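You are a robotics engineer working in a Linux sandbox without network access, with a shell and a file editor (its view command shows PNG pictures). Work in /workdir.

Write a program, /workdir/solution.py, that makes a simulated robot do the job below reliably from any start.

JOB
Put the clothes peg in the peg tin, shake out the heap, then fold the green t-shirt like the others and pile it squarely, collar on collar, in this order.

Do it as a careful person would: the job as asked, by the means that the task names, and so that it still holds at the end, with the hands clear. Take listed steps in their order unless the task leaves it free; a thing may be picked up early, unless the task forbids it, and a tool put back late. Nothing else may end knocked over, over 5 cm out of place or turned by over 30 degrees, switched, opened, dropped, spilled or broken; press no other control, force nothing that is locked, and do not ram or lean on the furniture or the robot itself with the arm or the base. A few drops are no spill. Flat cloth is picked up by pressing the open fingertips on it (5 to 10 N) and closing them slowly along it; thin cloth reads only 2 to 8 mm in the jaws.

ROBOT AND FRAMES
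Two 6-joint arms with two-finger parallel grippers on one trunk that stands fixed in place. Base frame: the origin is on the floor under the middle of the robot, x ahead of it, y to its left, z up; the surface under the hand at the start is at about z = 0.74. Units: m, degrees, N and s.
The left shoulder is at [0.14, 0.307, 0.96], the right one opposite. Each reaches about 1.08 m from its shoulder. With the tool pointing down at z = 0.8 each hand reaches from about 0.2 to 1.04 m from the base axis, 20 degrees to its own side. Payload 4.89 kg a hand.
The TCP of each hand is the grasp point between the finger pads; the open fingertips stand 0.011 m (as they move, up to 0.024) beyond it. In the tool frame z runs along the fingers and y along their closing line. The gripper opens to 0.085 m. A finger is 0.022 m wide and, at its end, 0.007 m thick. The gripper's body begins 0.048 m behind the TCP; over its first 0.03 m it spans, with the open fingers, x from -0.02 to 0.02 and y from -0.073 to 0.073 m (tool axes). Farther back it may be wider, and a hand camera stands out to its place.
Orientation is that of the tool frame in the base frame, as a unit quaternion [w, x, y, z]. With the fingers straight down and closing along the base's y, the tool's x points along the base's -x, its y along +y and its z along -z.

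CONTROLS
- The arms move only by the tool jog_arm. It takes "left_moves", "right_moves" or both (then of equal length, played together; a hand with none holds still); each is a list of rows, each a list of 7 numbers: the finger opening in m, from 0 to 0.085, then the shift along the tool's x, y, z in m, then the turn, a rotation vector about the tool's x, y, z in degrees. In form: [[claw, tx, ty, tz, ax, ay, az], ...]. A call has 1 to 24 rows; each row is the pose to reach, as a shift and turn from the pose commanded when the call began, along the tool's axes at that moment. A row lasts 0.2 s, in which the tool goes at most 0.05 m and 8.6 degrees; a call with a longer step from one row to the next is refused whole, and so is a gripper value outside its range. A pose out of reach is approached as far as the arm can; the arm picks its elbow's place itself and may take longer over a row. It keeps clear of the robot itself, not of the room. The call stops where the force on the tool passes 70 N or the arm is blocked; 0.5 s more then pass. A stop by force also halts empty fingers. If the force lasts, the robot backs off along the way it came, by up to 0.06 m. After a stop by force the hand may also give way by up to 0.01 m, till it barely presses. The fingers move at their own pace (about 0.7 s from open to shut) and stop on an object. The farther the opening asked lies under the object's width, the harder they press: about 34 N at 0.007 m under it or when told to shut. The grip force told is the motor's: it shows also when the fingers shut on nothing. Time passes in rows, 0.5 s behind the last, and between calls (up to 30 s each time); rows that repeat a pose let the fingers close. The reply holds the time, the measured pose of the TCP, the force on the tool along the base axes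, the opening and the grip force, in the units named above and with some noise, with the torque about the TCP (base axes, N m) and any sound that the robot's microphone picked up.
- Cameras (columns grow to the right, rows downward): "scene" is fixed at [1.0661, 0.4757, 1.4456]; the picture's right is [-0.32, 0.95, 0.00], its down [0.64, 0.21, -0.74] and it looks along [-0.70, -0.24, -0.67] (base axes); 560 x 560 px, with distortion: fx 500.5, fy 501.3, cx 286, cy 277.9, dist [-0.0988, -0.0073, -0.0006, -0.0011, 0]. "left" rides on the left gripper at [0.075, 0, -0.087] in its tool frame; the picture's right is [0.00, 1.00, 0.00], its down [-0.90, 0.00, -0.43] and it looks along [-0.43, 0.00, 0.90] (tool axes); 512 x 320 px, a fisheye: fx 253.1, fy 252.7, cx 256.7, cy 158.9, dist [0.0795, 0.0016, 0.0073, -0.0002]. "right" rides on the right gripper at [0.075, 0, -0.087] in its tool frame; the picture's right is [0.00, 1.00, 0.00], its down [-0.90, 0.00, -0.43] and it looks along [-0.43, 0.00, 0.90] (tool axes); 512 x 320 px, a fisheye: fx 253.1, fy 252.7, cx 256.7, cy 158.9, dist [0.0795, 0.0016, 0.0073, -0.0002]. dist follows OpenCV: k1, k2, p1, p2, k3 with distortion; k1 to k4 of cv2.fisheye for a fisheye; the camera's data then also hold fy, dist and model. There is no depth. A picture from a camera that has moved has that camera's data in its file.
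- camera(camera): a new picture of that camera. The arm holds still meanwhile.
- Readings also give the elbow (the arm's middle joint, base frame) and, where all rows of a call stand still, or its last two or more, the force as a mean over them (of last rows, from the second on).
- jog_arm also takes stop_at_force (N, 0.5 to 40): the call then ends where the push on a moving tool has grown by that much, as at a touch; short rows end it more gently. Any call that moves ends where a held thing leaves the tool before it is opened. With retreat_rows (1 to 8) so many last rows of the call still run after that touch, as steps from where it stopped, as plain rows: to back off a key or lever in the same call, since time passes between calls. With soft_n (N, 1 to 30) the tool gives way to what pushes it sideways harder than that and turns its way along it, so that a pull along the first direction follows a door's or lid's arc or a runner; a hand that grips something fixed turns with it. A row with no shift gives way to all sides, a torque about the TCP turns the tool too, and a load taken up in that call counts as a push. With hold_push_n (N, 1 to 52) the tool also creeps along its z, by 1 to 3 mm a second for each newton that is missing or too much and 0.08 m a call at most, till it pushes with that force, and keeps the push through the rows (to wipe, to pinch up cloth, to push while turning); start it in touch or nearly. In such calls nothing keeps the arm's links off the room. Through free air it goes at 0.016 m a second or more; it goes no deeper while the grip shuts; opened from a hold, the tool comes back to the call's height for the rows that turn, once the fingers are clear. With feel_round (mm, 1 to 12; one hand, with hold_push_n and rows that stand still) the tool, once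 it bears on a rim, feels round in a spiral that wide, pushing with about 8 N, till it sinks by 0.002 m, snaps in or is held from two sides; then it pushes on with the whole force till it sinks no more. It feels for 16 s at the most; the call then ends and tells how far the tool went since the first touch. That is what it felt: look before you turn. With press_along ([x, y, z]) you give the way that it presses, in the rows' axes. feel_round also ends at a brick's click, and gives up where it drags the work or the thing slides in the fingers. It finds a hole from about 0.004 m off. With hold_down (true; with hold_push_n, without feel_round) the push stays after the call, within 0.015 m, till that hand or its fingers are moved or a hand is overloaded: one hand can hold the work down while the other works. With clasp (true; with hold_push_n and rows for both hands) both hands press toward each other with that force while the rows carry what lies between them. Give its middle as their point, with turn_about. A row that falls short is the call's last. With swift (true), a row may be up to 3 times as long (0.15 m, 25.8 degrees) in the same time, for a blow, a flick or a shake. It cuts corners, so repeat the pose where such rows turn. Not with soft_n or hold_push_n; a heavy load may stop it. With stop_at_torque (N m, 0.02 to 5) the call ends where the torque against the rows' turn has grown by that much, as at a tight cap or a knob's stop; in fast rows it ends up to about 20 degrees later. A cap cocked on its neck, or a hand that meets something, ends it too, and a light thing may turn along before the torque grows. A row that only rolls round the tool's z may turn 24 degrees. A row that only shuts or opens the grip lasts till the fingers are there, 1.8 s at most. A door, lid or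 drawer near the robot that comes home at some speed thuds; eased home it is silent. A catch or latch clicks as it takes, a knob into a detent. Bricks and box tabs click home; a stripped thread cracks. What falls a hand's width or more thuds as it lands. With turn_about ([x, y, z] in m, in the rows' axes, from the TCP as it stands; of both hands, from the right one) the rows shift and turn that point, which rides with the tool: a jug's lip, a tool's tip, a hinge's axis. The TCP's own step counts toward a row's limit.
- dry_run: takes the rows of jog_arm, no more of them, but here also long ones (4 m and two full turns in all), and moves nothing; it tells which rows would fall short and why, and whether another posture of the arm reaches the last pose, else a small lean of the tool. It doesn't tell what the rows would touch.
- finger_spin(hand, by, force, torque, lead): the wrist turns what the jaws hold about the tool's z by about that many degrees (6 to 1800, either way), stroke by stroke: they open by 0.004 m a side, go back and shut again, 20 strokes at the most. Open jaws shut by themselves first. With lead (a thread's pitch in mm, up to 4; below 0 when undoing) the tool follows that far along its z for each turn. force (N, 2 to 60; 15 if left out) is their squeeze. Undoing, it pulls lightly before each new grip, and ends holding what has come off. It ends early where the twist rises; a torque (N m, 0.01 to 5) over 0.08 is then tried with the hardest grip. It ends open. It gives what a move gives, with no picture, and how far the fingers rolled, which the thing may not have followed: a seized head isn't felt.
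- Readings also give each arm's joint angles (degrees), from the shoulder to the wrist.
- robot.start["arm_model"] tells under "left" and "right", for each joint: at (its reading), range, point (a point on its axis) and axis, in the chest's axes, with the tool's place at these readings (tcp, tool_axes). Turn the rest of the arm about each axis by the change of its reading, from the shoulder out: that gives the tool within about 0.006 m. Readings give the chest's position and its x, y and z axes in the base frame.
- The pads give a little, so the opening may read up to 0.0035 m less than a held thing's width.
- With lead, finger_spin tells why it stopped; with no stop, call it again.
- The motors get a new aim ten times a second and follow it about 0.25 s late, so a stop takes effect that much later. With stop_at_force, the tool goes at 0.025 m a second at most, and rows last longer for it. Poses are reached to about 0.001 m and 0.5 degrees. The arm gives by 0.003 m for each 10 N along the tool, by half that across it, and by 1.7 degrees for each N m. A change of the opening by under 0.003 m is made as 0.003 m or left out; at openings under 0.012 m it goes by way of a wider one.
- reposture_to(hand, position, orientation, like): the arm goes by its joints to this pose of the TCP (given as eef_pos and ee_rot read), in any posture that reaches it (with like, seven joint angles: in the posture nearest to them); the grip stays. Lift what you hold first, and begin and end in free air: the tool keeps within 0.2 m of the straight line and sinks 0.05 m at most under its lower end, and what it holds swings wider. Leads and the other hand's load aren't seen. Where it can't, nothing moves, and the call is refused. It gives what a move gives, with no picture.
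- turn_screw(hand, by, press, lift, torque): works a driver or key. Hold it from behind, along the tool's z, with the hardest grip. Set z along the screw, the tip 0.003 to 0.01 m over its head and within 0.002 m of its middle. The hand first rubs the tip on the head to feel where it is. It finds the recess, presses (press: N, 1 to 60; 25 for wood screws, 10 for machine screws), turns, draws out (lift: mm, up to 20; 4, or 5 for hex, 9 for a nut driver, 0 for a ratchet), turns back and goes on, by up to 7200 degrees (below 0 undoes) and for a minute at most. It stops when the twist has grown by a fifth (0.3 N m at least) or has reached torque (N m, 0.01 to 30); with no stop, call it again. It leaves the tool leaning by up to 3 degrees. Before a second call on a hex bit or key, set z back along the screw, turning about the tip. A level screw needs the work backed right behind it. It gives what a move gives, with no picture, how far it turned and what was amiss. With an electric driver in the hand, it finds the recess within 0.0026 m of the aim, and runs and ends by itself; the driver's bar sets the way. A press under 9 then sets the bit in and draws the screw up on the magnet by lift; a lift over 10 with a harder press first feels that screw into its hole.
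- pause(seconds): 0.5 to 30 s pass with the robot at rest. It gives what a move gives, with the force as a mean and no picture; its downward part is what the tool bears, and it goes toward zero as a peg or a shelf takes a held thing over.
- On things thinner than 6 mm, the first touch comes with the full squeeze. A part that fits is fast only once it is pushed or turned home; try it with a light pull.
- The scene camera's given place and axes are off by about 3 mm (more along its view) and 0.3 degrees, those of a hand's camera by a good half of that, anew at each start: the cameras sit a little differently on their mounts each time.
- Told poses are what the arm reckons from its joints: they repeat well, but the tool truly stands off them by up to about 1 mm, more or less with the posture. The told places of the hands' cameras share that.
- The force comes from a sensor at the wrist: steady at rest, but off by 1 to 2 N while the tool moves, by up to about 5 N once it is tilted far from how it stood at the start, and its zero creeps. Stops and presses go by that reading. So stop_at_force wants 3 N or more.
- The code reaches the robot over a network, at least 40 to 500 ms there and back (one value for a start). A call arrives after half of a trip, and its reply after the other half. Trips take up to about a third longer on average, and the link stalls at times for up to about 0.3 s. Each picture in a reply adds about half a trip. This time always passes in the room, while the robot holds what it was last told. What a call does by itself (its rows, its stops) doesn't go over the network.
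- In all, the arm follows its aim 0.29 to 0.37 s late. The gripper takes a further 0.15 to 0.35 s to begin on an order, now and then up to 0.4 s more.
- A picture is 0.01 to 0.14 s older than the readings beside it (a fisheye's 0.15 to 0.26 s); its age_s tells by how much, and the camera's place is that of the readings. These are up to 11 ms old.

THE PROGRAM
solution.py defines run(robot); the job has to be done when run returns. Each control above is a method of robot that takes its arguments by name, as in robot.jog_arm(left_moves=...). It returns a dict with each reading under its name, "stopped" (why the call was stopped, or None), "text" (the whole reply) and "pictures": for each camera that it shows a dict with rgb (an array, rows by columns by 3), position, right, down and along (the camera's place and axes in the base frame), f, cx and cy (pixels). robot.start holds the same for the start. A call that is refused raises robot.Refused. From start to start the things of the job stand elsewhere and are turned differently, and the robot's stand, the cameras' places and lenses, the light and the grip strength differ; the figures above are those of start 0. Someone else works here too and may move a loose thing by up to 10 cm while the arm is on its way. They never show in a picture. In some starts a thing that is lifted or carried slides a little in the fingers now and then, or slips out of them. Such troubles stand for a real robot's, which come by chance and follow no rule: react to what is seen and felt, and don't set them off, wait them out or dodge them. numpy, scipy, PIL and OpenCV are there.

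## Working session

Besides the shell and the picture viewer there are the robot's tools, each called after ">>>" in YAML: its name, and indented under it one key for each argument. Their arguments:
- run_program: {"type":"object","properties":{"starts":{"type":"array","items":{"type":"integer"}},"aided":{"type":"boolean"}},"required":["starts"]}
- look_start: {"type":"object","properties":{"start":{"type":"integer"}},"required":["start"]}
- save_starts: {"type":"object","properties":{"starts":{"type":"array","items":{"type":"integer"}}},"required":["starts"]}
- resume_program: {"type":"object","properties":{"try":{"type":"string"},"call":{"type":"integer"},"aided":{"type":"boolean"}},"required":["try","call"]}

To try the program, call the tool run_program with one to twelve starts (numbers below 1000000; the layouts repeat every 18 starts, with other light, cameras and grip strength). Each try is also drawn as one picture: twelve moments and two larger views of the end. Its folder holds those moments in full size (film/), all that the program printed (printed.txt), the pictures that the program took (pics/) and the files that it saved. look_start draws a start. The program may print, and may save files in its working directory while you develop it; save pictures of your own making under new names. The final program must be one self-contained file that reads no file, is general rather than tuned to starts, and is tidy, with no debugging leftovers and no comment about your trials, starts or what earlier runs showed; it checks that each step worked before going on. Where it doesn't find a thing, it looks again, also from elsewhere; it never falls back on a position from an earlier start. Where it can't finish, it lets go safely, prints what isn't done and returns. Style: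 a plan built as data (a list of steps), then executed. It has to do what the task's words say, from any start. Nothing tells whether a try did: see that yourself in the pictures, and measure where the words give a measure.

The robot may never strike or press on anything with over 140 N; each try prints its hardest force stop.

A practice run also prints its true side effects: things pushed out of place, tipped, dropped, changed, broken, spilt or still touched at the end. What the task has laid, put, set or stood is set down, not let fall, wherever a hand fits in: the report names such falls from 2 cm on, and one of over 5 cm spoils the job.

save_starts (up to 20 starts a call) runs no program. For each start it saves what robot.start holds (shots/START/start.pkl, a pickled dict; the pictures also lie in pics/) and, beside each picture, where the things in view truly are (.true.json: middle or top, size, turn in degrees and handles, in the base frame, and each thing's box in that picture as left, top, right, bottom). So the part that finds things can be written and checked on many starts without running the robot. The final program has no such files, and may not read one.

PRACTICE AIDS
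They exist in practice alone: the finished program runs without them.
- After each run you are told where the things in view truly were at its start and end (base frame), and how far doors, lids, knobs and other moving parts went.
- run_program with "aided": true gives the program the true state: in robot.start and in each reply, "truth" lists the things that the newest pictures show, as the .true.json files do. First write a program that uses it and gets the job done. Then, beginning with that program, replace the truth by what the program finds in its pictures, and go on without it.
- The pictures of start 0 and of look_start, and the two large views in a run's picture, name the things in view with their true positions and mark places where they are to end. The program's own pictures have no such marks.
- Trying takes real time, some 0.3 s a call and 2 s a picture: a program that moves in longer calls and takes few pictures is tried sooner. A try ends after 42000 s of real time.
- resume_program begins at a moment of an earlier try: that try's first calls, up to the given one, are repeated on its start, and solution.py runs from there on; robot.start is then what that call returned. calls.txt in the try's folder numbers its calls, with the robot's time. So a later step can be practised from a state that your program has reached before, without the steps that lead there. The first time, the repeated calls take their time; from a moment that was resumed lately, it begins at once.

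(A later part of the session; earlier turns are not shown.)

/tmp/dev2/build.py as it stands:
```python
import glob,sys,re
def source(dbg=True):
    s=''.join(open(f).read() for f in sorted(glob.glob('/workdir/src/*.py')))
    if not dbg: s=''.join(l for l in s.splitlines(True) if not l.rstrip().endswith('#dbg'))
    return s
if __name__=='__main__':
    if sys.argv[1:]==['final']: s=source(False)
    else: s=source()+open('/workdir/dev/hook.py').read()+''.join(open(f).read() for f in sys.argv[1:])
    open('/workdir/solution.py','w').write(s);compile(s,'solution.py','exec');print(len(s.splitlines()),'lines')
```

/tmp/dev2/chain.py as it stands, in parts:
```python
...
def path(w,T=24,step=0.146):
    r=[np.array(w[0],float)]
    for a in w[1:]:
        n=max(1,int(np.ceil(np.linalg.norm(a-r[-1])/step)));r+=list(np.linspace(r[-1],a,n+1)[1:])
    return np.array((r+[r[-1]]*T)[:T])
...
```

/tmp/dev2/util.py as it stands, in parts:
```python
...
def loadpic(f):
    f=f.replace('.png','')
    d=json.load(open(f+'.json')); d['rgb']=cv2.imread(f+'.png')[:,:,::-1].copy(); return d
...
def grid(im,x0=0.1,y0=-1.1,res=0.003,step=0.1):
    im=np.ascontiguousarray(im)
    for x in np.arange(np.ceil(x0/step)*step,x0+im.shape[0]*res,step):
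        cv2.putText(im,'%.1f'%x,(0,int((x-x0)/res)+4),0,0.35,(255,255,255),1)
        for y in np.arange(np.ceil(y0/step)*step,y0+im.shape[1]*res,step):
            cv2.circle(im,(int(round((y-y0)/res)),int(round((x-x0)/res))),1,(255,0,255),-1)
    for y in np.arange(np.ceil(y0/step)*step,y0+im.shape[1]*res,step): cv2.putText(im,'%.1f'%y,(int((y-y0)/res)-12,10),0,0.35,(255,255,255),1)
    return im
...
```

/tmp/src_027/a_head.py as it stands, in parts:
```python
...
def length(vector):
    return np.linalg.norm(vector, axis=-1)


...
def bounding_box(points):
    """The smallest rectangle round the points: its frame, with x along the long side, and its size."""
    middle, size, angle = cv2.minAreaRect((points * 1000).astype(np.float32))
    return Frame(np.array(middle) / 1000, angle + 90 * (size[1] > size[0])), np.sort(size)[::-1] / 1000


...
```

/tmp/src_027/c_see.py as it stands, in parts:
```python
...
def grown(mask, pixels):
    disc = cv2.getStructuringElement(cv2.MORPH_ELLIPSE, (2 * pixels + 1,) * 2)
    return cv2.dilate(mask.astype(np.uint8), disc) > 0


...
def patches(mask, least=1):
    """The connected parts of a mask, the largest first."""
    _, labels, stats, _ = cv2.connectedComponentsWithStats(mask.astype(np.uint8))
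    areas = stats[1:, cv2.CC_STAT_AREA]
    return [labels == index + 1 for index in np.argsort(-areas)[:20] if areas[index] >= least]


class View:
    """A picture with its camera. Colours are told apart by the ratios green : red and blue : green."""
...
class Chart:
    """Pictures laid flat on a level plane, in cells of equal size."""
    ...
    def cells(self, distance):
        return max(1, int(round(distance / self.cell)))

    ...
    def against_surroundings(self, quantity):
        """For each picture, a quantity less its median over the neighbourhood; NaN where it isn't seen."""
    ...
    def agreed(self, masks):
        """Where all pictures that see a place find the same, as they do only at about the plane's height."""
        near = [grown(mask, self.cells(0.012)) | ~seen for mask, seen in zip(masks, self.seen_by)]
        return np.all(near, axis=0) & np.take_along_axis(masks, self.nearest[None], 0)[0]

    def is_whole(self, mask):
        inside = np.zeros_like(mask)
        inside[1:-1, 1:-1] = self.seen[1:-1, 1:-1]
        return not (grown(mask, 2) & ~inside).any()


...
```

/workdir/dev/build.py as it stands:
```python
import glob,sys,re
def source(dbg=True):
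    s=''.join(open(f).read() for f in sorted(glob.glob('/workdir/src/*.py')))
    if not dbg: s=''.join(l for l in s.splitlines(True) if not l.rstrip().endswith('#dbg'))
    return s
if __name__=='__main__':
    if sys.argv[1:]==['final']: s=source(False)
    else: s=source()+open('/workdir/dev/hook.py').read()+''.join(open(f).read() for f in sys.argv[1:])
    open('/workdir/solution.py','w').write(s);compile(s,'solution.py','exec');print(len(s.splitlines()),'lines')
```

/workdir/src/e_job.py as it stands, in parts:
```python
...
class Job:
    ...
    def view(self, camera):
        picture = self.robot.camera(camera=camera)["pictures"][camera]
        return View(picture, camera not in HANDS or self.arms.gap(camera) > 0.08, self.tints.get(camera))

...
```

>>> run_program:
  starts: [73,9,139,11]
  aided: true

```text
start 73: the program ran to its end; ended at 116 s after 62 calls; force stops 0; side effects: none; picture: runs/029_start73/film.png
truly, at the start (base frame, m): clothes peg middle [0.272, 0.318, 0.753], turned 88.0 degrees; peg tin top [0.358, 0.418, 0.751], turned -93.0 degrees; green work t-shirt middle [0.487, 0.105, 0.801], its own corners (two of the hem, then the upper outer ends) [[0.574, 0.079, 0.748], [0.532, 0.092, 0.748], [0.557, 0.156, 0.764], [0.565, 0.14, 0.748]], the middle of its top edge [0.468, 0.111, 0.843], 10% lying open; peg tin middle [0.358, 0.418, 0.767], turned -93.0 degrees; grey work shorts middle [0.682, 0.609, 0.786], its own corners (two of the hem, then the upper outer ends) [[0.648, 0.552, 0.753], [0.752, 0.523, 0.753], [0.734, 0.711, 0.753], [0.615, 0.63, 0.753]], the middle of its top edge [0.59, 0.69, 0.753], 20% lying open; small laundry basket middle [0.684, 0.61, 0.792], turned -85.0 degrees
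truly, at the end (base frame, m): clothes peg middle [0.36, 0.416, 0.757], turned -141.0 degrees; peg tin top [0.358, 0.418, 0.751], turned -93.0 degrees; green work t-shirt middle [0.487, 0.105, 0.801], its own corners (two of the hem, then the upper outer ends) [[0.574, 0.079, 0.748], [0.532, 0.092, 0.748], [0.557, 0.156, 0.764], [0.565, 0.14, 0.748]], the middle of its top edge [0.468, 0.111, 0.843], 10% lying open; peg tin middle [0.358, 0.418, 0.767], turned -93.0 degrees; grey work shorts middle [0.682, 0.609, 0.786], its own corners (two of the hem, then the upper outer ends) [[0.648, 0.552, 0.753], [0.752, 0.523, 0.753], [0.734, 0.711, 0.753], [0.615, 0.63, 0.753]], the middle of its top edge [0.59, 0.69, 0.753], 20% lying open; small laundry basket middle [0.684, 0.61, 0.792], turned -85.0 degrees; folded blue t-shirt middle [0.467, -0.361, 0.776], turned -168.0 degrees; folded red t-shirt middle [0.47, -0.367, 0.756], turned -169.0 degrees
Setback in 'put the peg in the tin': test move
Done: the peg is in its tin and the green t-shirt lies folded on the pile.

start 9: the program ran to its end; ended at 237 s after 183 calls; force stops 0; side effects: none; picture: runs/029_start9/film.png
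truly, at the start (base frame, m): clothes peg middle [0.35, 0.38, 0.746], turned 14.0 degrees; peg tin top [0.33, 0.531, 0.744], turned -71.0 degrees; green work t-shirt middle [0.5, 0.137, 0.78], its own corners (two of the hem, then the upper outer ends) [[0.61, 0.149, 0.742], [0.49, 0.109, 0.741], [0.587, 0.242, 0.743], [0.582, 0.075, 0.741]], the middle of its top edge [0.381, 0.163, 0.743], 12% lying open; peg tin middle [0.33, 0.531, 0.76], turned -71.0 degrees; folded blue t-shirt middle [0.458, -0.333, 0.769], turned -178.0 degrees
truly, at the end (base frame, m): clothes peg middle [0.273, 0.275, 0.746], turned -72.0 degrees; peg tin top [0.319, 0.573, 0.744], turned -64.0 degrees; green work t-shirt middle [0.5, 0.137, 0.78], its own corners (two of the hem, then the upper outer ends) [[0.61, 0.149, 0.742], [0.49, 0.109, 0.741], [0.587, 0.242, 0.743], [0.582, 0.075, 0.741]], the middle of its top edge [0.381, 0.163, 0.743], 12% lying open; peg tin middle [0.319, 0.573, 0.76], turned -64.0 degrees
Setback in 'put the peg in the tin': test move
Setback in 'put the peg in the tin': a move was cut short: stopped in row 4 (left hand): the held thing left the tool; the commanded pose is now the measured one
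Setback in 'put the peg in the tin': the peg doesn't keep still
Setback in 'put the peg in the tin': a move was cut short: stopped in row 3 (left hand): the held thing left the tool; the commanded pose is now the measured one
Setback in 'put the peg in the tin': the peg didn't get down to the tin's floor
Not done: put the peg in the tin; harness

start 139: the program ran to its end; ended at 249 s after 135 calls; force stops 0; side effects: peg tin was pushed out of place; picture: runs/029_start139/film.png
truly, at the start (base frame, m): clothes peg middle [0.296, 0.265, 0.755], turned 101.0 degrees; peg tin top [0.347, 0.428, 0.753], turned -115.0 degrees; green work t-shirt middle [0.497, 0.089, 0.789], its own corners (two of the hem, then the upper outer ends) [[0.388, 0.068, 0.751], [0.504, 0.118, 0.75], [0.419, -0.023, 0.752], [0.409, 0.144, 0.75]], the middle of its top edge [0.617, 0.073, 0.752], 12% lying open; peg tin middle [0.347, 0.428, 0.769], turned -115.0 degrees; grey work shorts middle [0.687, 0.593, 0.788], its own corners (two of the hem, then the upper outer ends) [[0.654, 0.534, 0.755], [0.76, 0.51, 0.755], [0.735, 0.697, 0.755], [0.619, 0.611, 0.755]], the middle of its top edge [0.591, 0.669, 0.755], 20% lying open; small laundry basket middle [0.689, 0.593, 0.794], turned -82.0 degrees
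truly, at the end (base frame, m): clothes peg middle [0.263, 0.303, 0.755], turned 91.0 degrees; peg tin top [0.359, 0.587, 0.753], turned -71.0 degrees; green work t-shirt middle [0.497, 0.089, 0.789], its own corners (two of the hem, then the upper outer ends) [[0.388, 0.068, 0.751], [0.504, 0.118, 0.75], [0.419, -0.023, 0.752], [0.409, 0.144, 0.75]], the middle of its top edge [0.617, 0.073, 0.752], 12% lying open; peg tin middle [0.359, 0.587, 0.769], turned -71.0 degrees; folded blue t-shirt middle [0.512, -0.392, 0.778], turned -167.0 degrees; folded red t-shirt middle [0.515, -0.398, 0.758], turned -169.0 degrees; grey work shorts middle [0.687, 0.593, 0.788], its own corners (two of the hem, then the upper outer ends) [[0.654, 0.534, 0.755], [0.76, 0.51, 0.755], [0.735, 0.697, 0.755], [0.619, 0.611, 0.755]], the middle of its top edge [0.591, 0.669, 0.755], 20% lying open; small laundry basket middle [0.689, 0.593, 0.794], turned -82.0 degrees
Setback in 'put the peg in the tin': test move
Setback in 'put the peg in the tin': the peg didn't get down to the tin's floor
Setback in 'put the peg in the tin': the peg didn't get down to the tin's floor
Setback in 'put the peg in the tin': the peg didn't get down to the tin's floor
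Setback in 'put the peg in the tin': the peg didn't get down to the tin's floor
Not done: put the peg in the tin; harness

start 11: the program ran to its end; ended at 97 s after 65 calls; force stops 0; side effects: none; picture: runs/029_start11/film.png
truly, at the start (base frame, m): clothes peg middle [0.316, 0.269, 0.739], turned 157.0 degrees; peg tin top [0.408, 0.458, 0.737], turned 140.0 degrees; green work t-shirt middle [0.507, 0.115, 0.773], its own corners (two of the hem, then the upper outer ends) [[0.398, 0.095, 0.735], [0.515, 0.144, 0.734], [0.428, 0.004, 0.736], [0.42, 0.171, 0.734]], the middle of its top edge [0.627, 0.098, 0.736], 12% lying open; grey work shorts middle [0.701, 0.617, 0.773], its own corners (two of the hem, then the upper outer ends) [[0.668, 0.559, 0.74], [0.774, 0.533, 0.739], [0.75, 0.721, 0.74], [0.633, 0.636, 0.739]], the middle of its top edge [0.606, 0.695, 0.739], 20% lying open; peg tin middle [0.408, 0.458, 0.753], turned 140.0 degrees; small laundry basket middle [0.703, 0.618, 0.778], turned -83.0 degrees
truly, at the end (base frame, m): clothes peg middle [0.41, 0.456, 0.743], turned -175.0 degrees; peg tin top [0.408, 0.458, 0.737], turned 140.0 degrees; green work t-shirt middle [0.507, 0.115, 0.773], its own corners (two of the hem, then the upper outer ends) [[0.398, 0.095, 0.735], [0.515, 0.144, 0.734], [0.428, 0.004, 0.736], [0.42, 0.171, 0.734]], the middle of its top edge [0.627, 0.098, 0.736], 12% lying open; peg tin middle [0.408, 0.458, 0.753], turned 140.0 degrees; grey work shorts middle [0.701, 0.617, 0.773], its own corners (two of the hem, then the upper outer ends) [[0.668, 0.559, 0.74], [0.774, 0.533, 0.739], [0.75, 0.721, 0.74], [0.633, 0.636, 0.739]], the middle of its top edge [0.606, 0.695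, 0.739], 20% lying open; small laundry basket middle [0.703, 0.618, 0.778], turned -83.0 degrees
Setback in 'put the peg in the tin': test move
Done: the peg is in its tin and the green t-shirt lies folded on the pile.
```

```bash
cd /workdir && ls runs | tail -12; cut -c1-200 runs/029_start139/log.txt | head -80; sed -n 1,140p runs/029_start139/calls.txt | cut -c1-150 | sed -n 28,75p
```

```text
024_start77
025_start73
026_start73
027_start11
027_start139
027_start7
027_start73
027_start9
029_start11
029_start139
029_start73
029_start9
== STEP find the things after call 0
  1[   1|  0.0] pic scene [[0.388,0.068,0.751],[0.504,0.118,0.75],[0.419,-0.023,0.752],[0.409,0.144,0.75]] [0.617,0.073,0.752] 0.12 0.874
  2[   2|  2.2] 5 sw l:[0.504 0.28  1.313] F[1 0 0] g85.1 r:[ 0.505 -0.16   1.313] F[0 0 0] g85.1 
  3[   3|  0.0] pic left [[0.388,0.068,0.751],[0.504,0.118,0.75],[0.419,-0.023,0.752],[0.409,0.144,0.75]] [0.617,0.073,0.752] 0.12 0.874
  4[   4|  0.0] pic right [[0.388,0.068,0.751],[0.504,0.118,0.75],[0.419,-0.023,0.752],[0.409,0.144,0.75]] [0.617,0.073,0.752] 0.12 0.874
tin score 0.5143
   show s01_things Frame([0.29008, 0.25962],101.310) Frame([0.34, 0.424],65.000) Pile(Frame([0.51168, -0.38689],283.120),0.35397,0.27067)
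== STEP measure the pile after call 4
  5[   8|  6.0] 4 sw r:[ 0.557 -0.387  1.183] F[-1  0 -1] g85.1 
  6[  10|  0.0] pic right [[0.388,0.068,0.751],[0.504,0.118,0.75],[0.419,-0.023,0.752],[0.409,0.144,0.75]] [0.617,0.073,0.752] 0.12 0.874
   show s02_pile Pile(Frame([0.51411, -0.39077],283.272),0.35943,0.27407)
  7[  11|  8.1] 4 sw r:[ 0.514 -0.391  0.865] F[0 1 0] g29.5 
  8[  16| 13.0] 24 st r:[ 0.514 -0.391  0.81 ] F[-1  1  0] g29.5 stopped in row 21 (right hand): the force on the tool changed by as much as was asked; the commanded pose now lies on the row's line, a
  9[  18| 14.1] 1 sw r:[ 0.513 -0.391  0.89 ] F[-1  0 -1] g29.5 
 10[  20| 16.0] 5 sw r:[ 0.559 -0.391  1.183] F[-1  0 -1] g85.1 
 11[  21|  0.0] pic right [[0.388,0.068,0.751],[0.504,0.118,0.75],[0.419,-0.023,0.752],[0.409,0.144,0.75]] [0.617,0.073,0.752] 0.12 0.874
   show s03_pile Pile(Frame([0.5131, -0.38955],283.127),0.35440,0.27112)
== STEP put the peg in the tin after call 11
 12[  22| 18.5] 6 sw l:[0.399 0.445 0.965] F[ 0 -1  0] g85.1 
 13[  23|  0.0] pic left [[0.388,0.068,0.751],[0.504,0.118,0.75],[0.419,-0.023,0.752],[0.409,0.144,0.75]] [0.617,0.073,0.752] 0.12 0.874
tin score 0.934
   show s04_tin Frame([0.346, 0.424],65.000)
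 14[  26| 21.4] 6 sw l:[0.292 0.26  0.964] F[0 0 0] g85.1 
 15[  27|  0.0] pic left [[0.388,0.068,0.751],[0.504,0.118,0.75],[0.419,-0.023,0.752],[0.409,0.144,0.75]] [0.617,0.073,0.752] 0.12 0.874
   show s05_peg Frame([0.29069, 0.26464],104.036)
 16[  28| 23.2] 3 sw l:[0.291 0.264 0.839] F[0 0 0] g85.1 
 17[  29|  0.0] pic left [[0.388,0.068,0.751],[0.504,0.118,0.75],[0.419,-0.023,0.752],[0.409,0.144,0.75]] [0.617,0.073,0.752] 0.12 0.874
   show s06_peg Frame([0.29196, 0.2627],103.707)
 18[  30| 25.1] 3  l:[0.293 0.262 0.811] F[0 0 0] g40.3 
 19[  33| 29.0] 24 st l:[0.294 0.262 0.773] F[ 0 -1  2] g40.3 stopped in row 16 (left hand): the force on the tool changed by as much as was asked; the commanded pose now lies on the row's line, as fa
 20[  35| 30.7] 4  l:[0.294 0.263 0.774] F[1 0 3] g21.6 
 21[  36| 31.9] 9 st l:[0.294 0.263 0.774] F[0 0 0] g21.2 stopped in row 2 (left hand): the force on the tool changed by as much as was asked; the commanded pose now lies on the row's line, as far alo
 22[  38| 34.2] 5  l:[0.294 0.263 0.776] F[0 0 0] g13.7 
 23[  40| 35.5] 2  l:[0.292 0.262 0.82 ] F[0 0 0] g13.7 
MOVED [0.236 0.326] 0.2 0.749
 24[  41| 37.3] 4  l:[0.247 0.328 0.818] F[ 1 -1  0] g13.7 
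 25[  46| 41.3] 24 st l:[0.247 0.328 0.776] F[1 0 1] g13.1 stopped in row 16 (left hand): the force on the tool changed by as much as was asked; the commanded pose now lies on the row's line, as far a
 26[  48| 43.0] 4  l:[0.247 0.328 0.777] F[ 0 -1  3] g28.4 
 27[  50| 45.5] 5  l:[0.247 0.328 0.866] F[0 0 0] g85.1 
SETBACK test move
 28[  52| 47.9] 7  l:[0.38  0.326 0.922] F[0 0 0] g85.1 r:[ 0.56  -0.391  1.183] F[ 0 -1  0] g85.1 
 29[  53| 49.6] 4 sw l:[0.379 0.326 0.922] F[0 0 0] g85.1 r:[ 0.56  -0.391  1.183] F[ 0 -1  0] g85.1 
== STEP put the peg in the tin after call 29
 30[  55| 51.9] 7 sw l:[0.406 0.446 0.973] F[ 0 -1  0] g85.1 
 31[  56|  0.0] pic left [[0.388,0.068,0.751],[0.504,0.118,0.75],[0.419,-0.023,0.752],[0.409,0.144,0.75]] [0.617,0.073,0.752] 0.12 0.874
tin score 0.8842
   show s07_tin Frame([0.348, 0.424],65.000)
 32[  59| 54.8] 6 sw l:[0.292 0.263 0.973] F[0 0 0] g85.1 
 33[  60|  0.0] pic left [[0.388,0.068,0.751],[0.504,0.118,0.75],[0.419,-0.023,0.752],[0.409,0.144,0.75]] [0.617,0.073,0.752] 0.12 0.874
   show s08_peg Frame([0.233, 0.32846],95.194)
 34[  61| 56.2] 1 sw l:[0.294 0.263 0.973] F[0 0 0] g85.1 
 35[  62| 57.8] 3 sw l:[0.243 0.332 0.97 ] F[1 0 0] g85.1 
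 36[  63|  0.0] pic left [[0.388,0.068,0.751],[0.504,0.118,0.75],[0.419,-0.023,0.752],[0.409,0.144,0.75]] [0.617,0.073,0.752] 0.12 0.874
   show s09_peg Frame([0.23269, 0.32976],96.340)
 37[  64| 59.6] 3 sw l:[0.242 0.332 0.846] F[0 0 0] g85.1 
 38[  65|  0.0] pic left [[0.388,0.068,0.751],[0.504,0.118,0.75],[0.419,-0.023,0.752],[0.409,0.144,0.75]] [0.617,0.073,0.752] 0.12 0.874
   show s10_peg Frame([0.23361, 0.32946],95.572)
 39[  67| 62.2] 3  l:[0.248 0.329 0.818] F[ 1 -1  0] g6.5 
 40[  70| 65.8] 24 st l:[0.248 0.33  0.781] F[1 0 2] g6.8 stopped in row 14 (left hand): the force on the tool changed by as much as was asked; the commanded pose now lies on the row's line, as far al
 41[  73| 68.0] 6 ho l:[0.285 0.305 0.783] F[-2  2 10] g7.2 
 42[  74| 69.5] 3  l:[0.285 0.304 0.85 ] F[1 0 0] g6.5 
 43[  75| 71.0] 3 sw l:[0.245 0.332 0.971] F[0 0 0] g85.1 
 44[  76|  0.0] pic left [[0.388,0.068,0.751],[0.504,0.118,0.75],[0.419,-0.023,0.752],[0.409,0.144,0.75]] [0.617,0.073,0.752] 0.12 0.874
   show s11_peg Frame([0.27268, 0.30611],94.086)
 45[  77| 72.5] 1 sw l:[0.243 0.332 0.97 ] F[0 0 0] g85.1 
 46[  79| 74.0] 3 sw l:[0.278 0.306 0.973] F[ 0  0 -1] g85.1 
 47[  79|  0.0] pic left [[0.388,0.068,0.751],[0.504,0.118,0.75],[0.419,-0.023,0.752],[0.409,0.144,0.75]] [0.617,0.073,0.752] 0.12 0.874
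   show s12_peg Frame([0.27388, 0.3057],93.468)
 48[  81| 75.9] 3 sw l:[0.278 0.306 0.848] F[1 0 0] g85.1 
 49[  82|  0.0] pic left [[0.388,0.068,0.751],[0.504,0.118,0.75],[0.419,-0.023,0.752],[0.409,0.144,0.75]] [0.617,0.073,0.752] 0.12 0.874
   show s13_peg Frame([0.27344, 0.30607],95.194)
 50[  83| 77.8] 3  l:[0.279 0.306 0.819] F[1 0 0] g40.3 
 51[  86| 81.8] 24 st l:[0.279 0.307 0.777] F[1 0 0] g40.3 stopped in row 16 (left hand): the force on the tool changed by as much as was asked; the commanded pose now lies on the row's line, as far a
 52[  88| 83.5] 4  l:[0.279 0.307 0.777] F[0 0 0] g21.6 
 53[  89| 84.9] 9 st l:[0.279 0.307 0.776] F[1 0 0] g21.6 stopped in row 3 (left hand): the force on the tool changed by as much as was asked; the commanded pose now lies on the row's line, as far alo
 54[  92| 87.4] 5  l:[0.279 0.307 0.778] F[ 0  0 -1] g14.0 
 55[  94| 88.7] 2  l:[0.277 0.307 0.819] F[ 1  0 -1] g14.0 
 56[  95|  0.0] pic scene [[0.388,0.068,0.751],[0.504,0.118,0.75],[0.419,-0.023,0.752],[0.409,0.144,0.75]] [0.617,0.073,0.752] 0.12 0.874
tin score 0.7295
 57[ 102| 93.0] 14  l:[0.349 0.424 0.819] F[ 0 -1  0] g13.7 
28 47.9 s jog_arm
29 49.6 s jog_arm
30 51.9 s jog_arm
31 52.1 s camera
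32 54.8 s jog_arm
33 55.0 s camera
34 56.2 s jog_arm
35 57.8 s jog_arm
36 58.0 s camera
37 59.6 s jog_arm
38 59.9 s camera
39 62.2 s jog_arm
40 65.8 s jog_arm
41 68.0 s jog_arm
42 69.5 s jog_arm
43 71.0 s jog_arm
44 71.2 s camera
45 72.5 s jog_arm
46 74.0 s jog_arm
47 74.2 s camera
48 75.9 s jog_arm
49 76.2 s camera
50 77.8 s jog_arm
51 81.8 s jog_arm
52 83.5 s jog_arm
53 84.9 s jog_arm
54 87.4 s jog_arm
55 88.7 s jog_arm
56 88.9 s camera
57 93.0 s jog_arm
58 94.3 s jog_arm
59 95.5 s jog_arm
60 99.2 s jog_arm
61 103.0 s jog_arm
62 104.8 s jog_arm
63 107.7 s jog_arm
64 109.6 s jog_arm
65 111.3 s jog_arm
66 113.6 s jog_arm
67 113.8 s camera
68 115.9 s jog_arm
69 116.1 s camera
70 119.2 s jog_arm
71 119.4 s camera
72 121.0 s jog_arm
73 121.3 s camera
74 122.9 s jog_arm
75 127.0 s jog_arm
```

View /workdir/runs/029_start139/film.png

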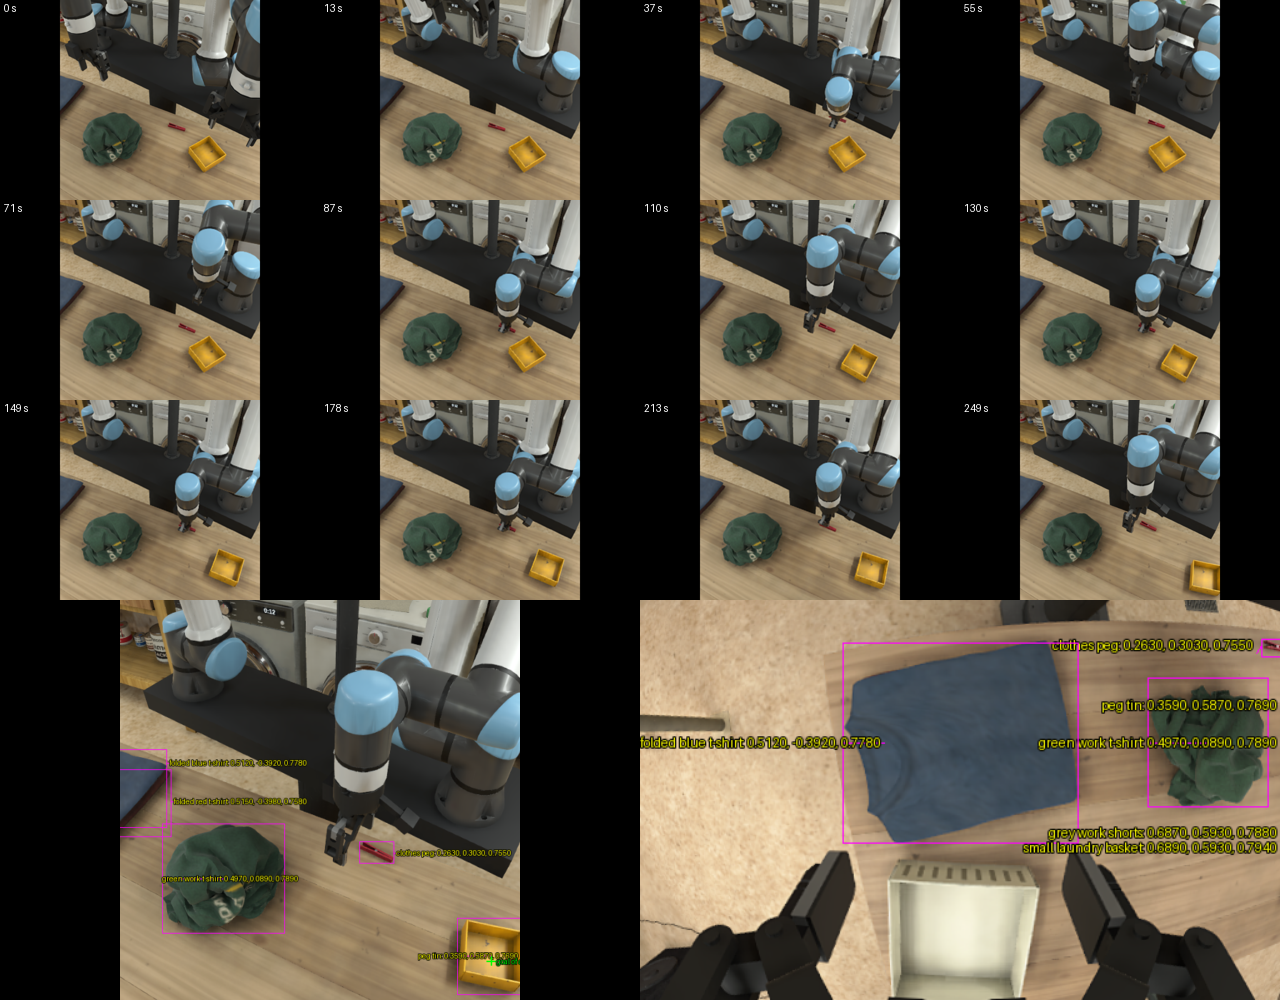

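```bash
cd /workdir && grep -v "pic \|tin score" runs/029_start9/log.txt | cut -c1-170 | sed -n 28,135p
```

```text
 26[  48| 40.6] 4  l:[0.259 0.358 0.769] F[-2 -1  0] g28.1 
 27[  49| 42.9] 5  l:[0.259 0.358 0.859] F[-2  0 -2] g85.3 
SETBACK test move
 28[  51| 44.9] 6  l:[0.38  0.355 0.914] F[-1  0 -1] g85.3 r:[ 0.504 -0.332  1.183] F[ 0 -1  0] g85.3 
 29[  52| 46.4] 4 sw l:[0.38  0.355 0.914] F[-1  0  0] g85.3 r:[ 0.504 -0.332  1.183] F[ 0 -1  0] g85.3 
== STEP put the peg in the tin after call 29
 30[  54| 48.7] 8 sw l:[0.359 0.585 0.964] F[-1  0 -2] g85.3 
   show s07_tin Frame([0.332, 0.53],20.000)
 32[  57| 50.7] 4 sw l:[0.348 0.376 0.964] F[ 0  0 -1] g85.3 
   show s08_peg Frame([0.24686, 0.34712],105.642)
 34[  59| 51.8] 1 sw l:[0.349 0.377 0.964] F[ 0  0 -1] g85.3 
 35[  60| 53.7] 6 sw l:[0.256 0.351 0.961] F[-2 -1 -2] g85.3 
   show s09_peg Frame([0.24423, 0.35164],105.524)
 37[  62| 55.2] 3 sw l:[0.253 0.356 0.836] F[-1 -1 -2] g85.3 
   show s10_peg Frame([0.2441, 0.3516],105.709)
 39[  65| 57.2] 3  l:[0.258 0.353 0.809] F[-2  0 -2] g6.5 
 40[  68| 60.4] 24 st l:[0.258 0.353 0.776] F[-1 -1 -1] g6.5 stopped in row 13 (left hand): the force on the tool changed by as much as was asked; the commanded pose now 
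 41[  70| 62.3] 6 ho l:[0.297 0.332 0.768] F[-1  0 -1] g6.5 
 42[  71| 63.6] 3  l:[0.297 0.333 0.838] F[-2 -1 -1] g6.5 
 43[  72| 65.5] 3 sw l:[0.254 0.356 0.961] F[-2 -1 -2] g85.3 
   show s11_peg Frame([0.24665, 0.3522],108.435)
 45[  74| 67.0] 3 sw l:[0.257 0.357 0.837] F[-2  0 -2] g85.3 
   show s12_peg Frame([0.24529, 0.35096],105.945)
 47[  76| 68.4] 3  l:[0.255 0.355 0.808] F[-1 -1 -2] g40.3 
 48[  79| 71.9] 24 st l:[0.255 0.355 0.771] F[-2 -1  0] g40.0 stopped in row 15 (left hand): the force on the tool changed by as much as was asked; the commanded pose now
 49[  81| 73.5] 4  l:[0.255 0.355 0.772] F[-2  0 -2] g21.2 
 50[  82| 74.7] 9 st l:[0.255 0.355 0.768] F[-2 -1 -1] g21.2 stopped in row 3 (left hand): the force on the tool changed by as much as was asked; the commanded pose now l
 51[  84| 77.0] 5  l:[0.257 0.356 0.774] F[ 0 -1  2] g6.1 stopped in row 4 (left hand): the held thing left the tool; the commanded pose is now the measured one
SETBACK a move was cut short: stopped in row 4 (left hand): the held thing left the tool; the commanded pose is now the measured one
 52[  86| 79.1] 7  l:[0.389 0.355 0.91 ] F[-1 -1 -2] g6.1 r:[ 0.504 -0.332  1.183] F[ 0 -1  0] g85.3 
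 53[  88| 80.6] 4 sw l:[0.389 0.356 0.91 ] F[-2 -1 -2] g85.3 r:[ 0.504 -0.332  1.183] F[ 0 -1  0] g85.3 
== STEP put the peg in the tin after call 53
 54[  90| 83.1] 9 sw l:[0.358 0.587 0.963] F[ 0 -1 -1] g85.3 
   show s13_tin Frame([0.332, 0.528],20.000)
 56[  93| 86.2] 9 sw l:[0.254 0.355 0.962] F[-1 -1 -2] g85.3 
   show s14_peg Frame([0.23862, 0.34923],108.435)
 58[  95| 87.6] 3 sw l:[0.248 0.354 0.836] F[-2 -1 -2] g85.3 
   show s15_peg
 60[  97| 88.8] 2 sw l:[0.248 0.353 0.961] F[-2 -1 -2] g85.3 
 61[  99| 90.8] 6 sw l:[0.408 0.35  1.312] F[-1  0 -1] g85.3 r:[ 0.405 -0.091  1.313] F[ 0 -1  0] g85.3 
 64[ 102| 93.0] 6 sw l:[0.248 0.349 0.961] F[-2  0 -1] g85.3 
   show s16_peg Frame([0.23818, 0.34954],106.504)
 66[ 104| 94.2] 2 sw l:[0.248 0.354 0.876] F[-2 -1 -2] g85.3 
   show s17_peg
 68[ 106| 95.3] 1 sw l:[0.248 0.353 0.961] F[-2  0 -2] g85.3 
 69[ 107| 97.2] 6 sw l:[0.407 0.351 1.312] F[-2 -1 -2] g85.3 r:[ 0.405 -0.091  1.313] F[0 0 0] g85.3 
 72[ 110| 99.4] 6 sw l:[0.247 0.346 0.962] F[-1 -1 -1] g85.3 
   show s18_peg Frame([0.23871, 0.34934],106.504)
 74[ 112|100.6] 2 sw l:[0.249 0.354 0.916] F[-2 -1 -1] g85.3 
   show s19_peg
 76[ 114|101.7] 1 sw l:[0.248 0.354 0.961] F[-2 -1 -2] g85.3 
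 77[ 116|103.6] 6 sw l:[0.407 0.35  1.312] F[-1  0 -2] g85.3 r:[ 0.405 -0.09   1.313] F[-1  0  0] g85.3 
 80[ 119|105.8] 6 sw l:[0.247 0.346 0.962] F[-2 -1 -2] g85.3 
   show s20_peg
 82[ 121|107.0] 2 sw l:[0.249 0.348 0.961] F[-2 -1 -1] g85.3 
 83[ 122|108.9] 6 sw l:[0.402 0.344 1.314] F[-2  0 -2] g85.3 r:[ 0.405 -0.096  1.313] F[0 0 0] g85.3 
 86[ 125|111.1] 6 sw l:[0.249 0.349 0.961] F[-1 -1 -2] g85.3 
   show s21_peg
 88[ 126|112.2] 1 sw l:[0.249 0.349 0.961] F[-1  0 -2] g85.3 
 89[ 128|114.1] 6 sw l:[0.404 0.345 1.313] F[-2  0 -2] g85.3 r:[ 0.405 -0.095  1.312] F[ 0 -1  0] g85.3 
SETBACK the peg doesn't keep still
 92[ 131|115.5] 2  l:[0.404 0.345 1.313] F[-2 -1 -2] g85.3 r:[ 0.405 -0.095  1.313] F[0 0 0] g85.3 
 93[ 132|117.0] 4 sw l:[0.404 0.345 1.313] F[-1  0 -2] g85.3 r:[ 0.405 -0.095  1.313] F[0 0 0] g85.3 
== STEP put the peg in the tin after call 93
 94[ 133|118.9] 6 sw l:[0.358 0.585 0.964] F[ 0 -1 -1] g85.3 
   show s22_tin Frame([0.332, 0.53],20.000)
 96[ 137|122.0] 9 sw l:[0.25  0.348 0.961] F[-1  0 -2] g85.3 
   show s23_peg
 98[ 139|123.0] 1 sw l:[0.25  0.347 0.961] F[-1  0 -2] g85.3 
 99[ 140|124.9] 6 sw l:[0.404 0.342 1.314] F[-1  0 -2] g85.3 r:[ 0.405 -0.096  1.313] F[ 0 -1  0] g85.3 
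102[ 143|127.1] 6 sw l:[0.249 0.348 0.961] F[-1  0 -2] g85.3 
   show s24_peg Frame([0.23846, 0.34947],106.699)
104[ 145|128.6] 3 sw l:[0.249 0.354 0.876] F[-1 -1 -2] g85.3 
   show s25_peg Frame([0.23791, 0.34953],106.314)
106[ 147|130.6] 3  l:[0.252 0.351 0.808] F[-1  0 -1] g6.1 
107[ 150|133.8] 24 st l:[0.253 0.351 0.777] F[-2 -1 -1] g6.1 stopped in row 13 (left hand): the force on the tool changed by as much as was asked; the commanded pose now 
108[ 152|135.7] 6 ho l:[0.291 0.329 0.768] F[-1  0 -1] g6.1 
109[ 153|137.0] 3  l:[0.29  0.329 0.839] F[-1 -1 -1] g6.1 
110[ 154|139.1] 3 sw l:[0.248 0.354 0.96 ] F[-2 -1 -2] g85.3 
   show s26_peg Frame([0.23758, 0.34931],106.189)
112[ 156|140.5] 3 sw l:[0.247 0.353 0.836] F[-2 -1 -2] g85.3 
   show s27_peg Frame([0.23893, 0.34976],108.435)
114[ 158|142.0] 3  l:[0.249 0.354 0.807] F[-2 -1 -2] g40.3 
115[ 161|145.4] 24 st l:[0.25  0.354 0.772] F[-1 -1 -1] g40.3 stopped in row 14 (left hand): the force on the tool changed by as much as was asked; the commanded pose now
116[ 162|146.9] 4  l:[0.25  0.354 0.772] F[-2 -1 -2] g21.6 
117[ 163|148.2] 9 st l:[0.25  0.354 0.768] F[-1 -1  1] g21.2 stopped in row 4 (left hand): the force on the tool changed by as much as was asked; the commanded pose now l
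118[ 165|150.3] 5  l:[0.251 0.355 0.774] F[-1  0  0] g6.5 stopped in row 3 (left hand): the held thing left the tool; the commanded pose is now the measured one
SETBACK a move was cut short: stopped in row 3 (left hand): the held thing left the tool; the commanded pose is now the measured one
119[ 167|152.6] 8  l:[0.39  0.354 0.909] F[-2 -1 -2] g6.1 r:[ 0.405 -0.096  1.313] F[-1 -1  0] g85.3 
120[ 168|154.8] 4 sw l:[0.39  0.355 0.91 ] F[-2 -1 -2] g85.0 r:[ 0.405 -0.096  1.313] F[ 0 -1  0] g85.3 
== STEP put the peg in the tin after call 120
121[ 170|157.1] 8 sw l:[0.358 0.587 0.964] F[ 0  0 -2] g85.0 
   show s28_tin Frame([0.332, 0.528],20.000)
123[ 174|159.9] 8 sw l:[0.249 0.354 0.961] F[-2 -1 -2] g85.0 
   show s29_peg Frame([0.27268, 0.24326],90.000)
125[ 175|161.0] 1 sw l:[0.25  0.354 0.961] F[-2 -1 -1] g85.0 
126[ 176|162.3] 3 sw l:[0.275 0.243 0.963] F[ 0  0 -1] g85.0 
   show s30_peg
128[ 177|163.3] 1 sw l:[0.274 0.243 0.963] F[ 0  0 -1] g85.0 
129[ 179|165.2] 6 sw l:[0.405 0.244 1.313] F[-1  0 -1] g85.0 r:[ 0.405 -0.197  1.312] F[0 0 0] g85.3 
132[ 182|167.4] 6 sw l:[0.244 0.347 0.961] F[-2 -1 -2] g85.0 
   show s31_peg
134[ 184|168.5] 1 sw l:[0.244 0.347 0.961] F[-2  0 -2] g85.0 
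135[ 185|170.4] 6 sw l:[0.406 0.342 1.312] F[-1  0 -1] g85.0 r:[ 0.405 -0.098  1.313] F[-1 -1  0] g85.3 
138[ 188|172.6] 6 sw l:[0.245 0.345 0.961] F[-2  0 -1] g85.0 
   show s32_peg
140[ 190|173.8] 2 sw l:[0.245 0.346 0.961] F[-2 -1 -2] g85.0 
141[ 192|175.7] 6 sw l:[0.406 0.341 1.313] F[-1  0 -1] g85.0 r:[ 0.405 -0.098  1.313] F[ 0 -1  0] g85.3 
```

```bash
cd /workdir && ls runs/029_start9 | head -50; cat dev/u.py; grep -n "pic left" runs/029_start9/log.txt | cut -c1-40 | head -40; ls runs/029_start9/pics | head -70 | tr '\n' ' '
```

```text
calls.txt
film
film.png
log.txt
pics
printed.txt
s01_things.png
s02_pile.png
s03_pile.png
s04_tin.png
s05_peg.png
s06_peg.png
s07_tin.png
s08_peg.png
s09_peg.png
s10_peg.png
s11_peg.png
s12_peg.png
s13_tin.png
s14_peg.png
s15_peg.png
s16_peg.png
s17_peg.png
s18_peg.png
s19_peg.png
s20_peg.png
s21_peg.png
s22_tin.png
s23_peg.png
s24_peg.png
s25_peg.png
s26_peg.png
s27_peg.png
s28_tin.png
s29_peg.png
s30_peg.png
s31_peg.png
s32_peg.png
s33_peg.png
s34_peg.png
s35_peg.png
s36_peg.png
s37_peg.png
s38_peg.png
solution.py
states.txt
truth.txt
import sys,json,pickle,glob,os,time
sys.path.insert(0,'/workdir/dev')
from util import loadpic,save,tile,label
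import build
def DBG(*a): pass
def SHOW(*a,**k): pass
exec(compile(build.source(),'src','exec'))
np.set_printoptions(precision=3,suppress=True,linewidth=200)
def truth(s):
    T={}
    for c in ['scene','left','right']:
        for t in json.load(open(f'/workdir/shots/{s}/pics/000_{c}.true.json'))['things']:
            if 'centre' in t:T[t['name']]=t
    return T
def rgb(ch): return np.ascontiguousarray(np.dstack([ch.of(lambda v:v.rgb[...,k]) for k in range(3)]).astype(np.uint8))
def px(ch,p): q=(np.asarray(p)[:2]-ch.corner)/ch.cell; return (int(round(q[1])),int(round(q[0])))
def poly(im,ch,pts,col=(255,0,0),closed=False): cv2.polylines(im,[np.array([px(ch,p) for p in pts])],closed,col,1)
def box(im,ch,f,l,w,col=(255,0,0)): poly(im,ch,f.base(np.array([[1,0],[0,0],[1,0],[1,1],[-1,1],[-1,-1],[1,-1]])*[l/2,w/2]),col,True)
import re,ast,types
def shows(run,tag):
    """For each SHOW of a tag in a run: name, job state, the views taken last, truth corners, following log lines."""
    d='/workdir/runs/'+run;P=[f for f in sorted(glob.glob(d+'/pics/*.png')) if '/000_' not in f]
    L=open(d+'/log.txt').read().split('\n');P=P[len(P)-sum(' pic ' in l for l in L):]
    S=[l.split('\t') for l in open(d+'/states.txt')];J=types.SimpleNamespace(**eval(S[-1][2],globals()|{"Body":lambda *a:None}),table=float(S[-1][3]));F=[];C=None
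    for i,l in enumerate(L):
        if ' pic ' in l:
            F.append(P[len(F)]);m=re.search(r'pic (\w+) (\[\[\S*) (\S*)',l)
            if m: C=np.array(ast.literal_eval(m[2])+[ast.literal_eval(m[3])])
        if re.search(r'show s\d+_'+tag,l):
            yield l.split()[1],J,[View(loadpic(f),True,J.tints.get(f[:-4].split('_')[-1])) for f in F[-2:]],C,L[i+1:i+8]
4:  3[   3|  0.0] pic left [[0.61,0.149,
20: 13[  21|  0.0] pic left [[0.61,0.149
24: 15[  24|  0.0] pic left [[0.61,0.149
27: 17[  26|  0.0] pic left [[0.61,0.149
45: 31[  55|  0.0] pic left [[0.61,0.149
49: 33[  58|  0.0] pic left [[0.61,0.149
53: 36[  61|  0.0] pic left [[0.61,0.149
56: 38[  63|  0.0] pic left [[0.61,0.149
63: 44[  73|  0.0] pic left [[0.61,0.149
66: 46[  75|  0.0] pic left [[0.61,0.149
78: 55[  91|  0.0] pic left [[0.61,0.149
82: 57[  94|  0.0] pic left [[0.61,0.149
85: 59[  96|  0.0] pic left [[0.61,0.149
89: 62[  99|  0.0] pic left [[0.61,0.149
92: 65[ 103|  0.0] pic left [[0.61,0.149
95: 67[ 105|  0.0] pic left [[0.61,0.149
99: 70[ 108|  0.0] pic left [[0.61,0.149
102: 73[ 111|  0.0] pic left [[0.61,0.14
105: 75[ 113|  0.0] pic left [[0.61,0.14
109: 78[ 116|  0.0] pic left [[0.61,0.14
112: 81[ 120|  0.0] pic left [[0.61,0.14
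116: 84[ 123|  0.0] pic left [[0.61,0.14
119: 87[ 126|  0.0] pic left [[0.61,0.14
123: 90[ 129|  0.0] pic left [[0.61,0.14
130: 95[ 134|  0.0] pic left [[0.61,0.14
134: 97[ 138|  0.0] pic left [[0.61,0.14
138:100[ 141|  0.0] pic left [[0.61,0.14
141:103[ 144|  0.0] pic left [[0.61,0.14
144:105[ 146|  0.0] pic left [[0.61,0.14
151:111[ 155|  0.0] pic left [[0.61,0.14
154:113[ 157|  0.0] pic left [[0.61,0.14
166:122[ 171|  0.0] pic left [[0.61,0.14
170:124[ 174|  0.0] pic left [[0.61,0.14
174:127[ 177|  0.0] pic left [[0.61,0.14
178:130[ 180|  0.0] pic left [[0.61,0.14
181:133[ 183|  0.0] pic left [[0.61,0.14
185:136[ 186|  0.0] pic left [[0.61,0.14
188:139[ 189|  0.0] pic left [[0.61,0.14
192:142[ 193|  0.0] pic left [[0.61,0.14
195:145[ 196|  0.0] pic left [[0.61,0.14
000_left.json 000_left.png 000_right.json 000_right.png 000_scene.json 000_scene.png 001_scene.json 001_scene.png 003_left.json 003_left.png 004_right.json 004_right.png 007_right.json 007_right.png 013_right.json 013_right.png 015_left.json 015_left.png 018_left.json 018_left.png 020_left.json 020_left.png 038_left.json 038_left.png 041_left.json 041_left.png 044_left.json 044_left.png 046_left.json 046_left.png 054_left.json 054_left.png 056_left.json 056_left.png 068_left.json 068_left.png 071_left.json 071_left.png 073_left.json 073_left.png 076_left.json 076_left.png 077_right.json 077_right.png 080_left.json 080_left.png 082_left.json 082_left.png 085_left.json 085_left.png 086_right.json 086_right.png 089_left.json 089_left.png 091_left.json 091_left.png 094_left.json 094_left.png 095_right.json 095_right.png 098_left.json 098_left.png 101_left.json 101_left.png 102_right.json 102_right.png 104_left.json 104_left.png 108_left.json 108_left.png 
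```

```bash
cd /workdir && R=runs/029_start9; python3 dev/mont.py 4 320 320 $R/s10_peg.png $R/s15_peg.png $R/s17_peg.png $R/s20_peg.png $R/s29_peg.png $R/s31_peg.png $R/pics/073_left.png $R/pics/098_left.png
```

```text
(no output)
```

View /workdir/dev/v.png

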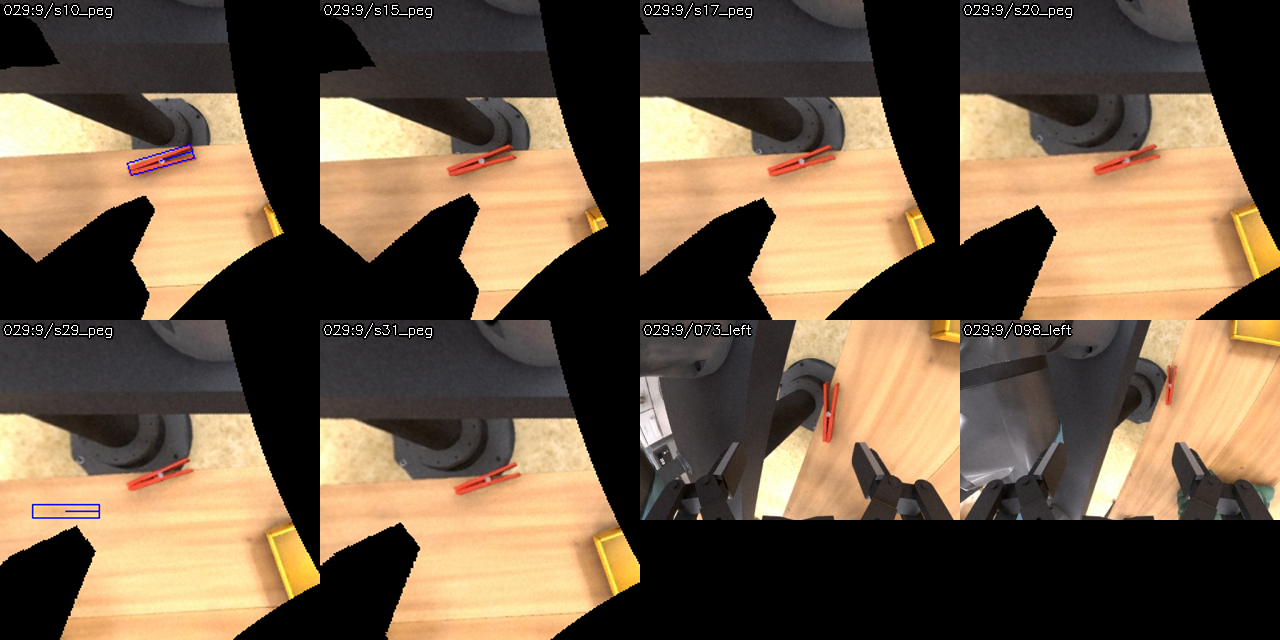

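```bash
cd /workdir && cat > /tmp/pg.py <<'EOF'
import sys; sys.path.insert(0,'/workdir/dev')
from u import *
def cands(chart):
    redness = chart.against_surroundings(lambda view: view.redness)
    strength = np.nan_to_num(np.take_along_axis(redness, chart.nearest[None], 0)[0])
    red = chart.agreed(redness > 0.09)
    out=[]
    for patch in patches(grown(red, chart.cells(0.009))):
        peak = np.percentile(strength[patch & red], 90)
        frame, size = bounding_box(chart.grid[patch & (strength > 0.35 * peak)])
        rim = grown(patch, chart.cells(0.008)) & ~patch
        out.append((frame.origin,size,round(float(peak),2),round(float(np.abs(strength[rim]).mean()),3),round(float(np.maximum(0,strength[rim]).mean()),3),chart.is_whole(patch)))
    return out,strength
ims=[]
for n in ['046','073','082','091','098']:
    v=View(loadpic(f'/workdir/runs/029_start9/pics/{n}_left.png'))
    ch=Chart([v],0.75,[0.24,0.35],0.18,0.0015)
    o,s=cands(ch)
    print(n); [print('  ',c) for c in o if length(c[0]-[0.24,0.35])<0.08]
    ims.append(np.clip(128+s*300,0,255).astype(np.uint8))
cv2.imwrite('/workdir/dev/v.png',np.hstack(ims))
EOF
python3 /tmp/pg.py; ls dev
```

```text
046
   (array([0.246, 0.353]), array([0.077, 0.019]), 0.79, 0.037, 0.024, False)
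073
   (array([0.238, 0.35 ]), array([0.078, 0.019]), 0.8, 0.048, 0.025, False)
   (array([0.245, 0.429]), array([0.019, 0.013]), 0.09, 0.042, 0.041, True)
   (array([0.296, 0.351]), array([0.018, 0.011]), 0.09, 0.023, 0.022, False)
082
   (array([0.238, 0.35 ]), array([0.077, 0.018]), 0.77, 0.042, 0.023, False)
091
   (array([0.238, 0.35 ]), array([0.076, 0.019]), 0.72, 0.045, 0.026, False)
098
   (array([0.239, 0.35 ]), array([0.076, 0.017]), 0.59, 0.035, 0.016, False)
   (array([0.266, 0.287]), array([0.017, 0.017]), 0.09, 0.067, 0.067, True)
a.py
b.py
base.py
build.py
cam.py
chain.py
dry.py
e1.py
e23.py
e24.py
e25.py
e26.py
e27.py
e28.py
e29.py
ed.py
er.py
fake.py
fakecloth.py
full.py
gl.py
gl2.py
hangs.py
hl.py
hl2.py
hl3.py
hl4.py
hook.py
kin.py
lab.py
lg.sh
load.txt
m.py
m0.png
m1.png
m2.png
mont.py
near.py
nopeg.py
pegdrop.py
pegnear.py
pegonly.py
pg.py
pl.py
pl2.py
prt.py
prt2.py
prt3.py
raw.py
relay.py
res.py
side.py
sp.py
sum.sh
t1.py
t2.py
t3.py
t4.py
tips.py
tr.py
u.py
util.py
v.png
v2.png
vtip.png
vtrail.png
walk.py
x1.py
x2.py
```

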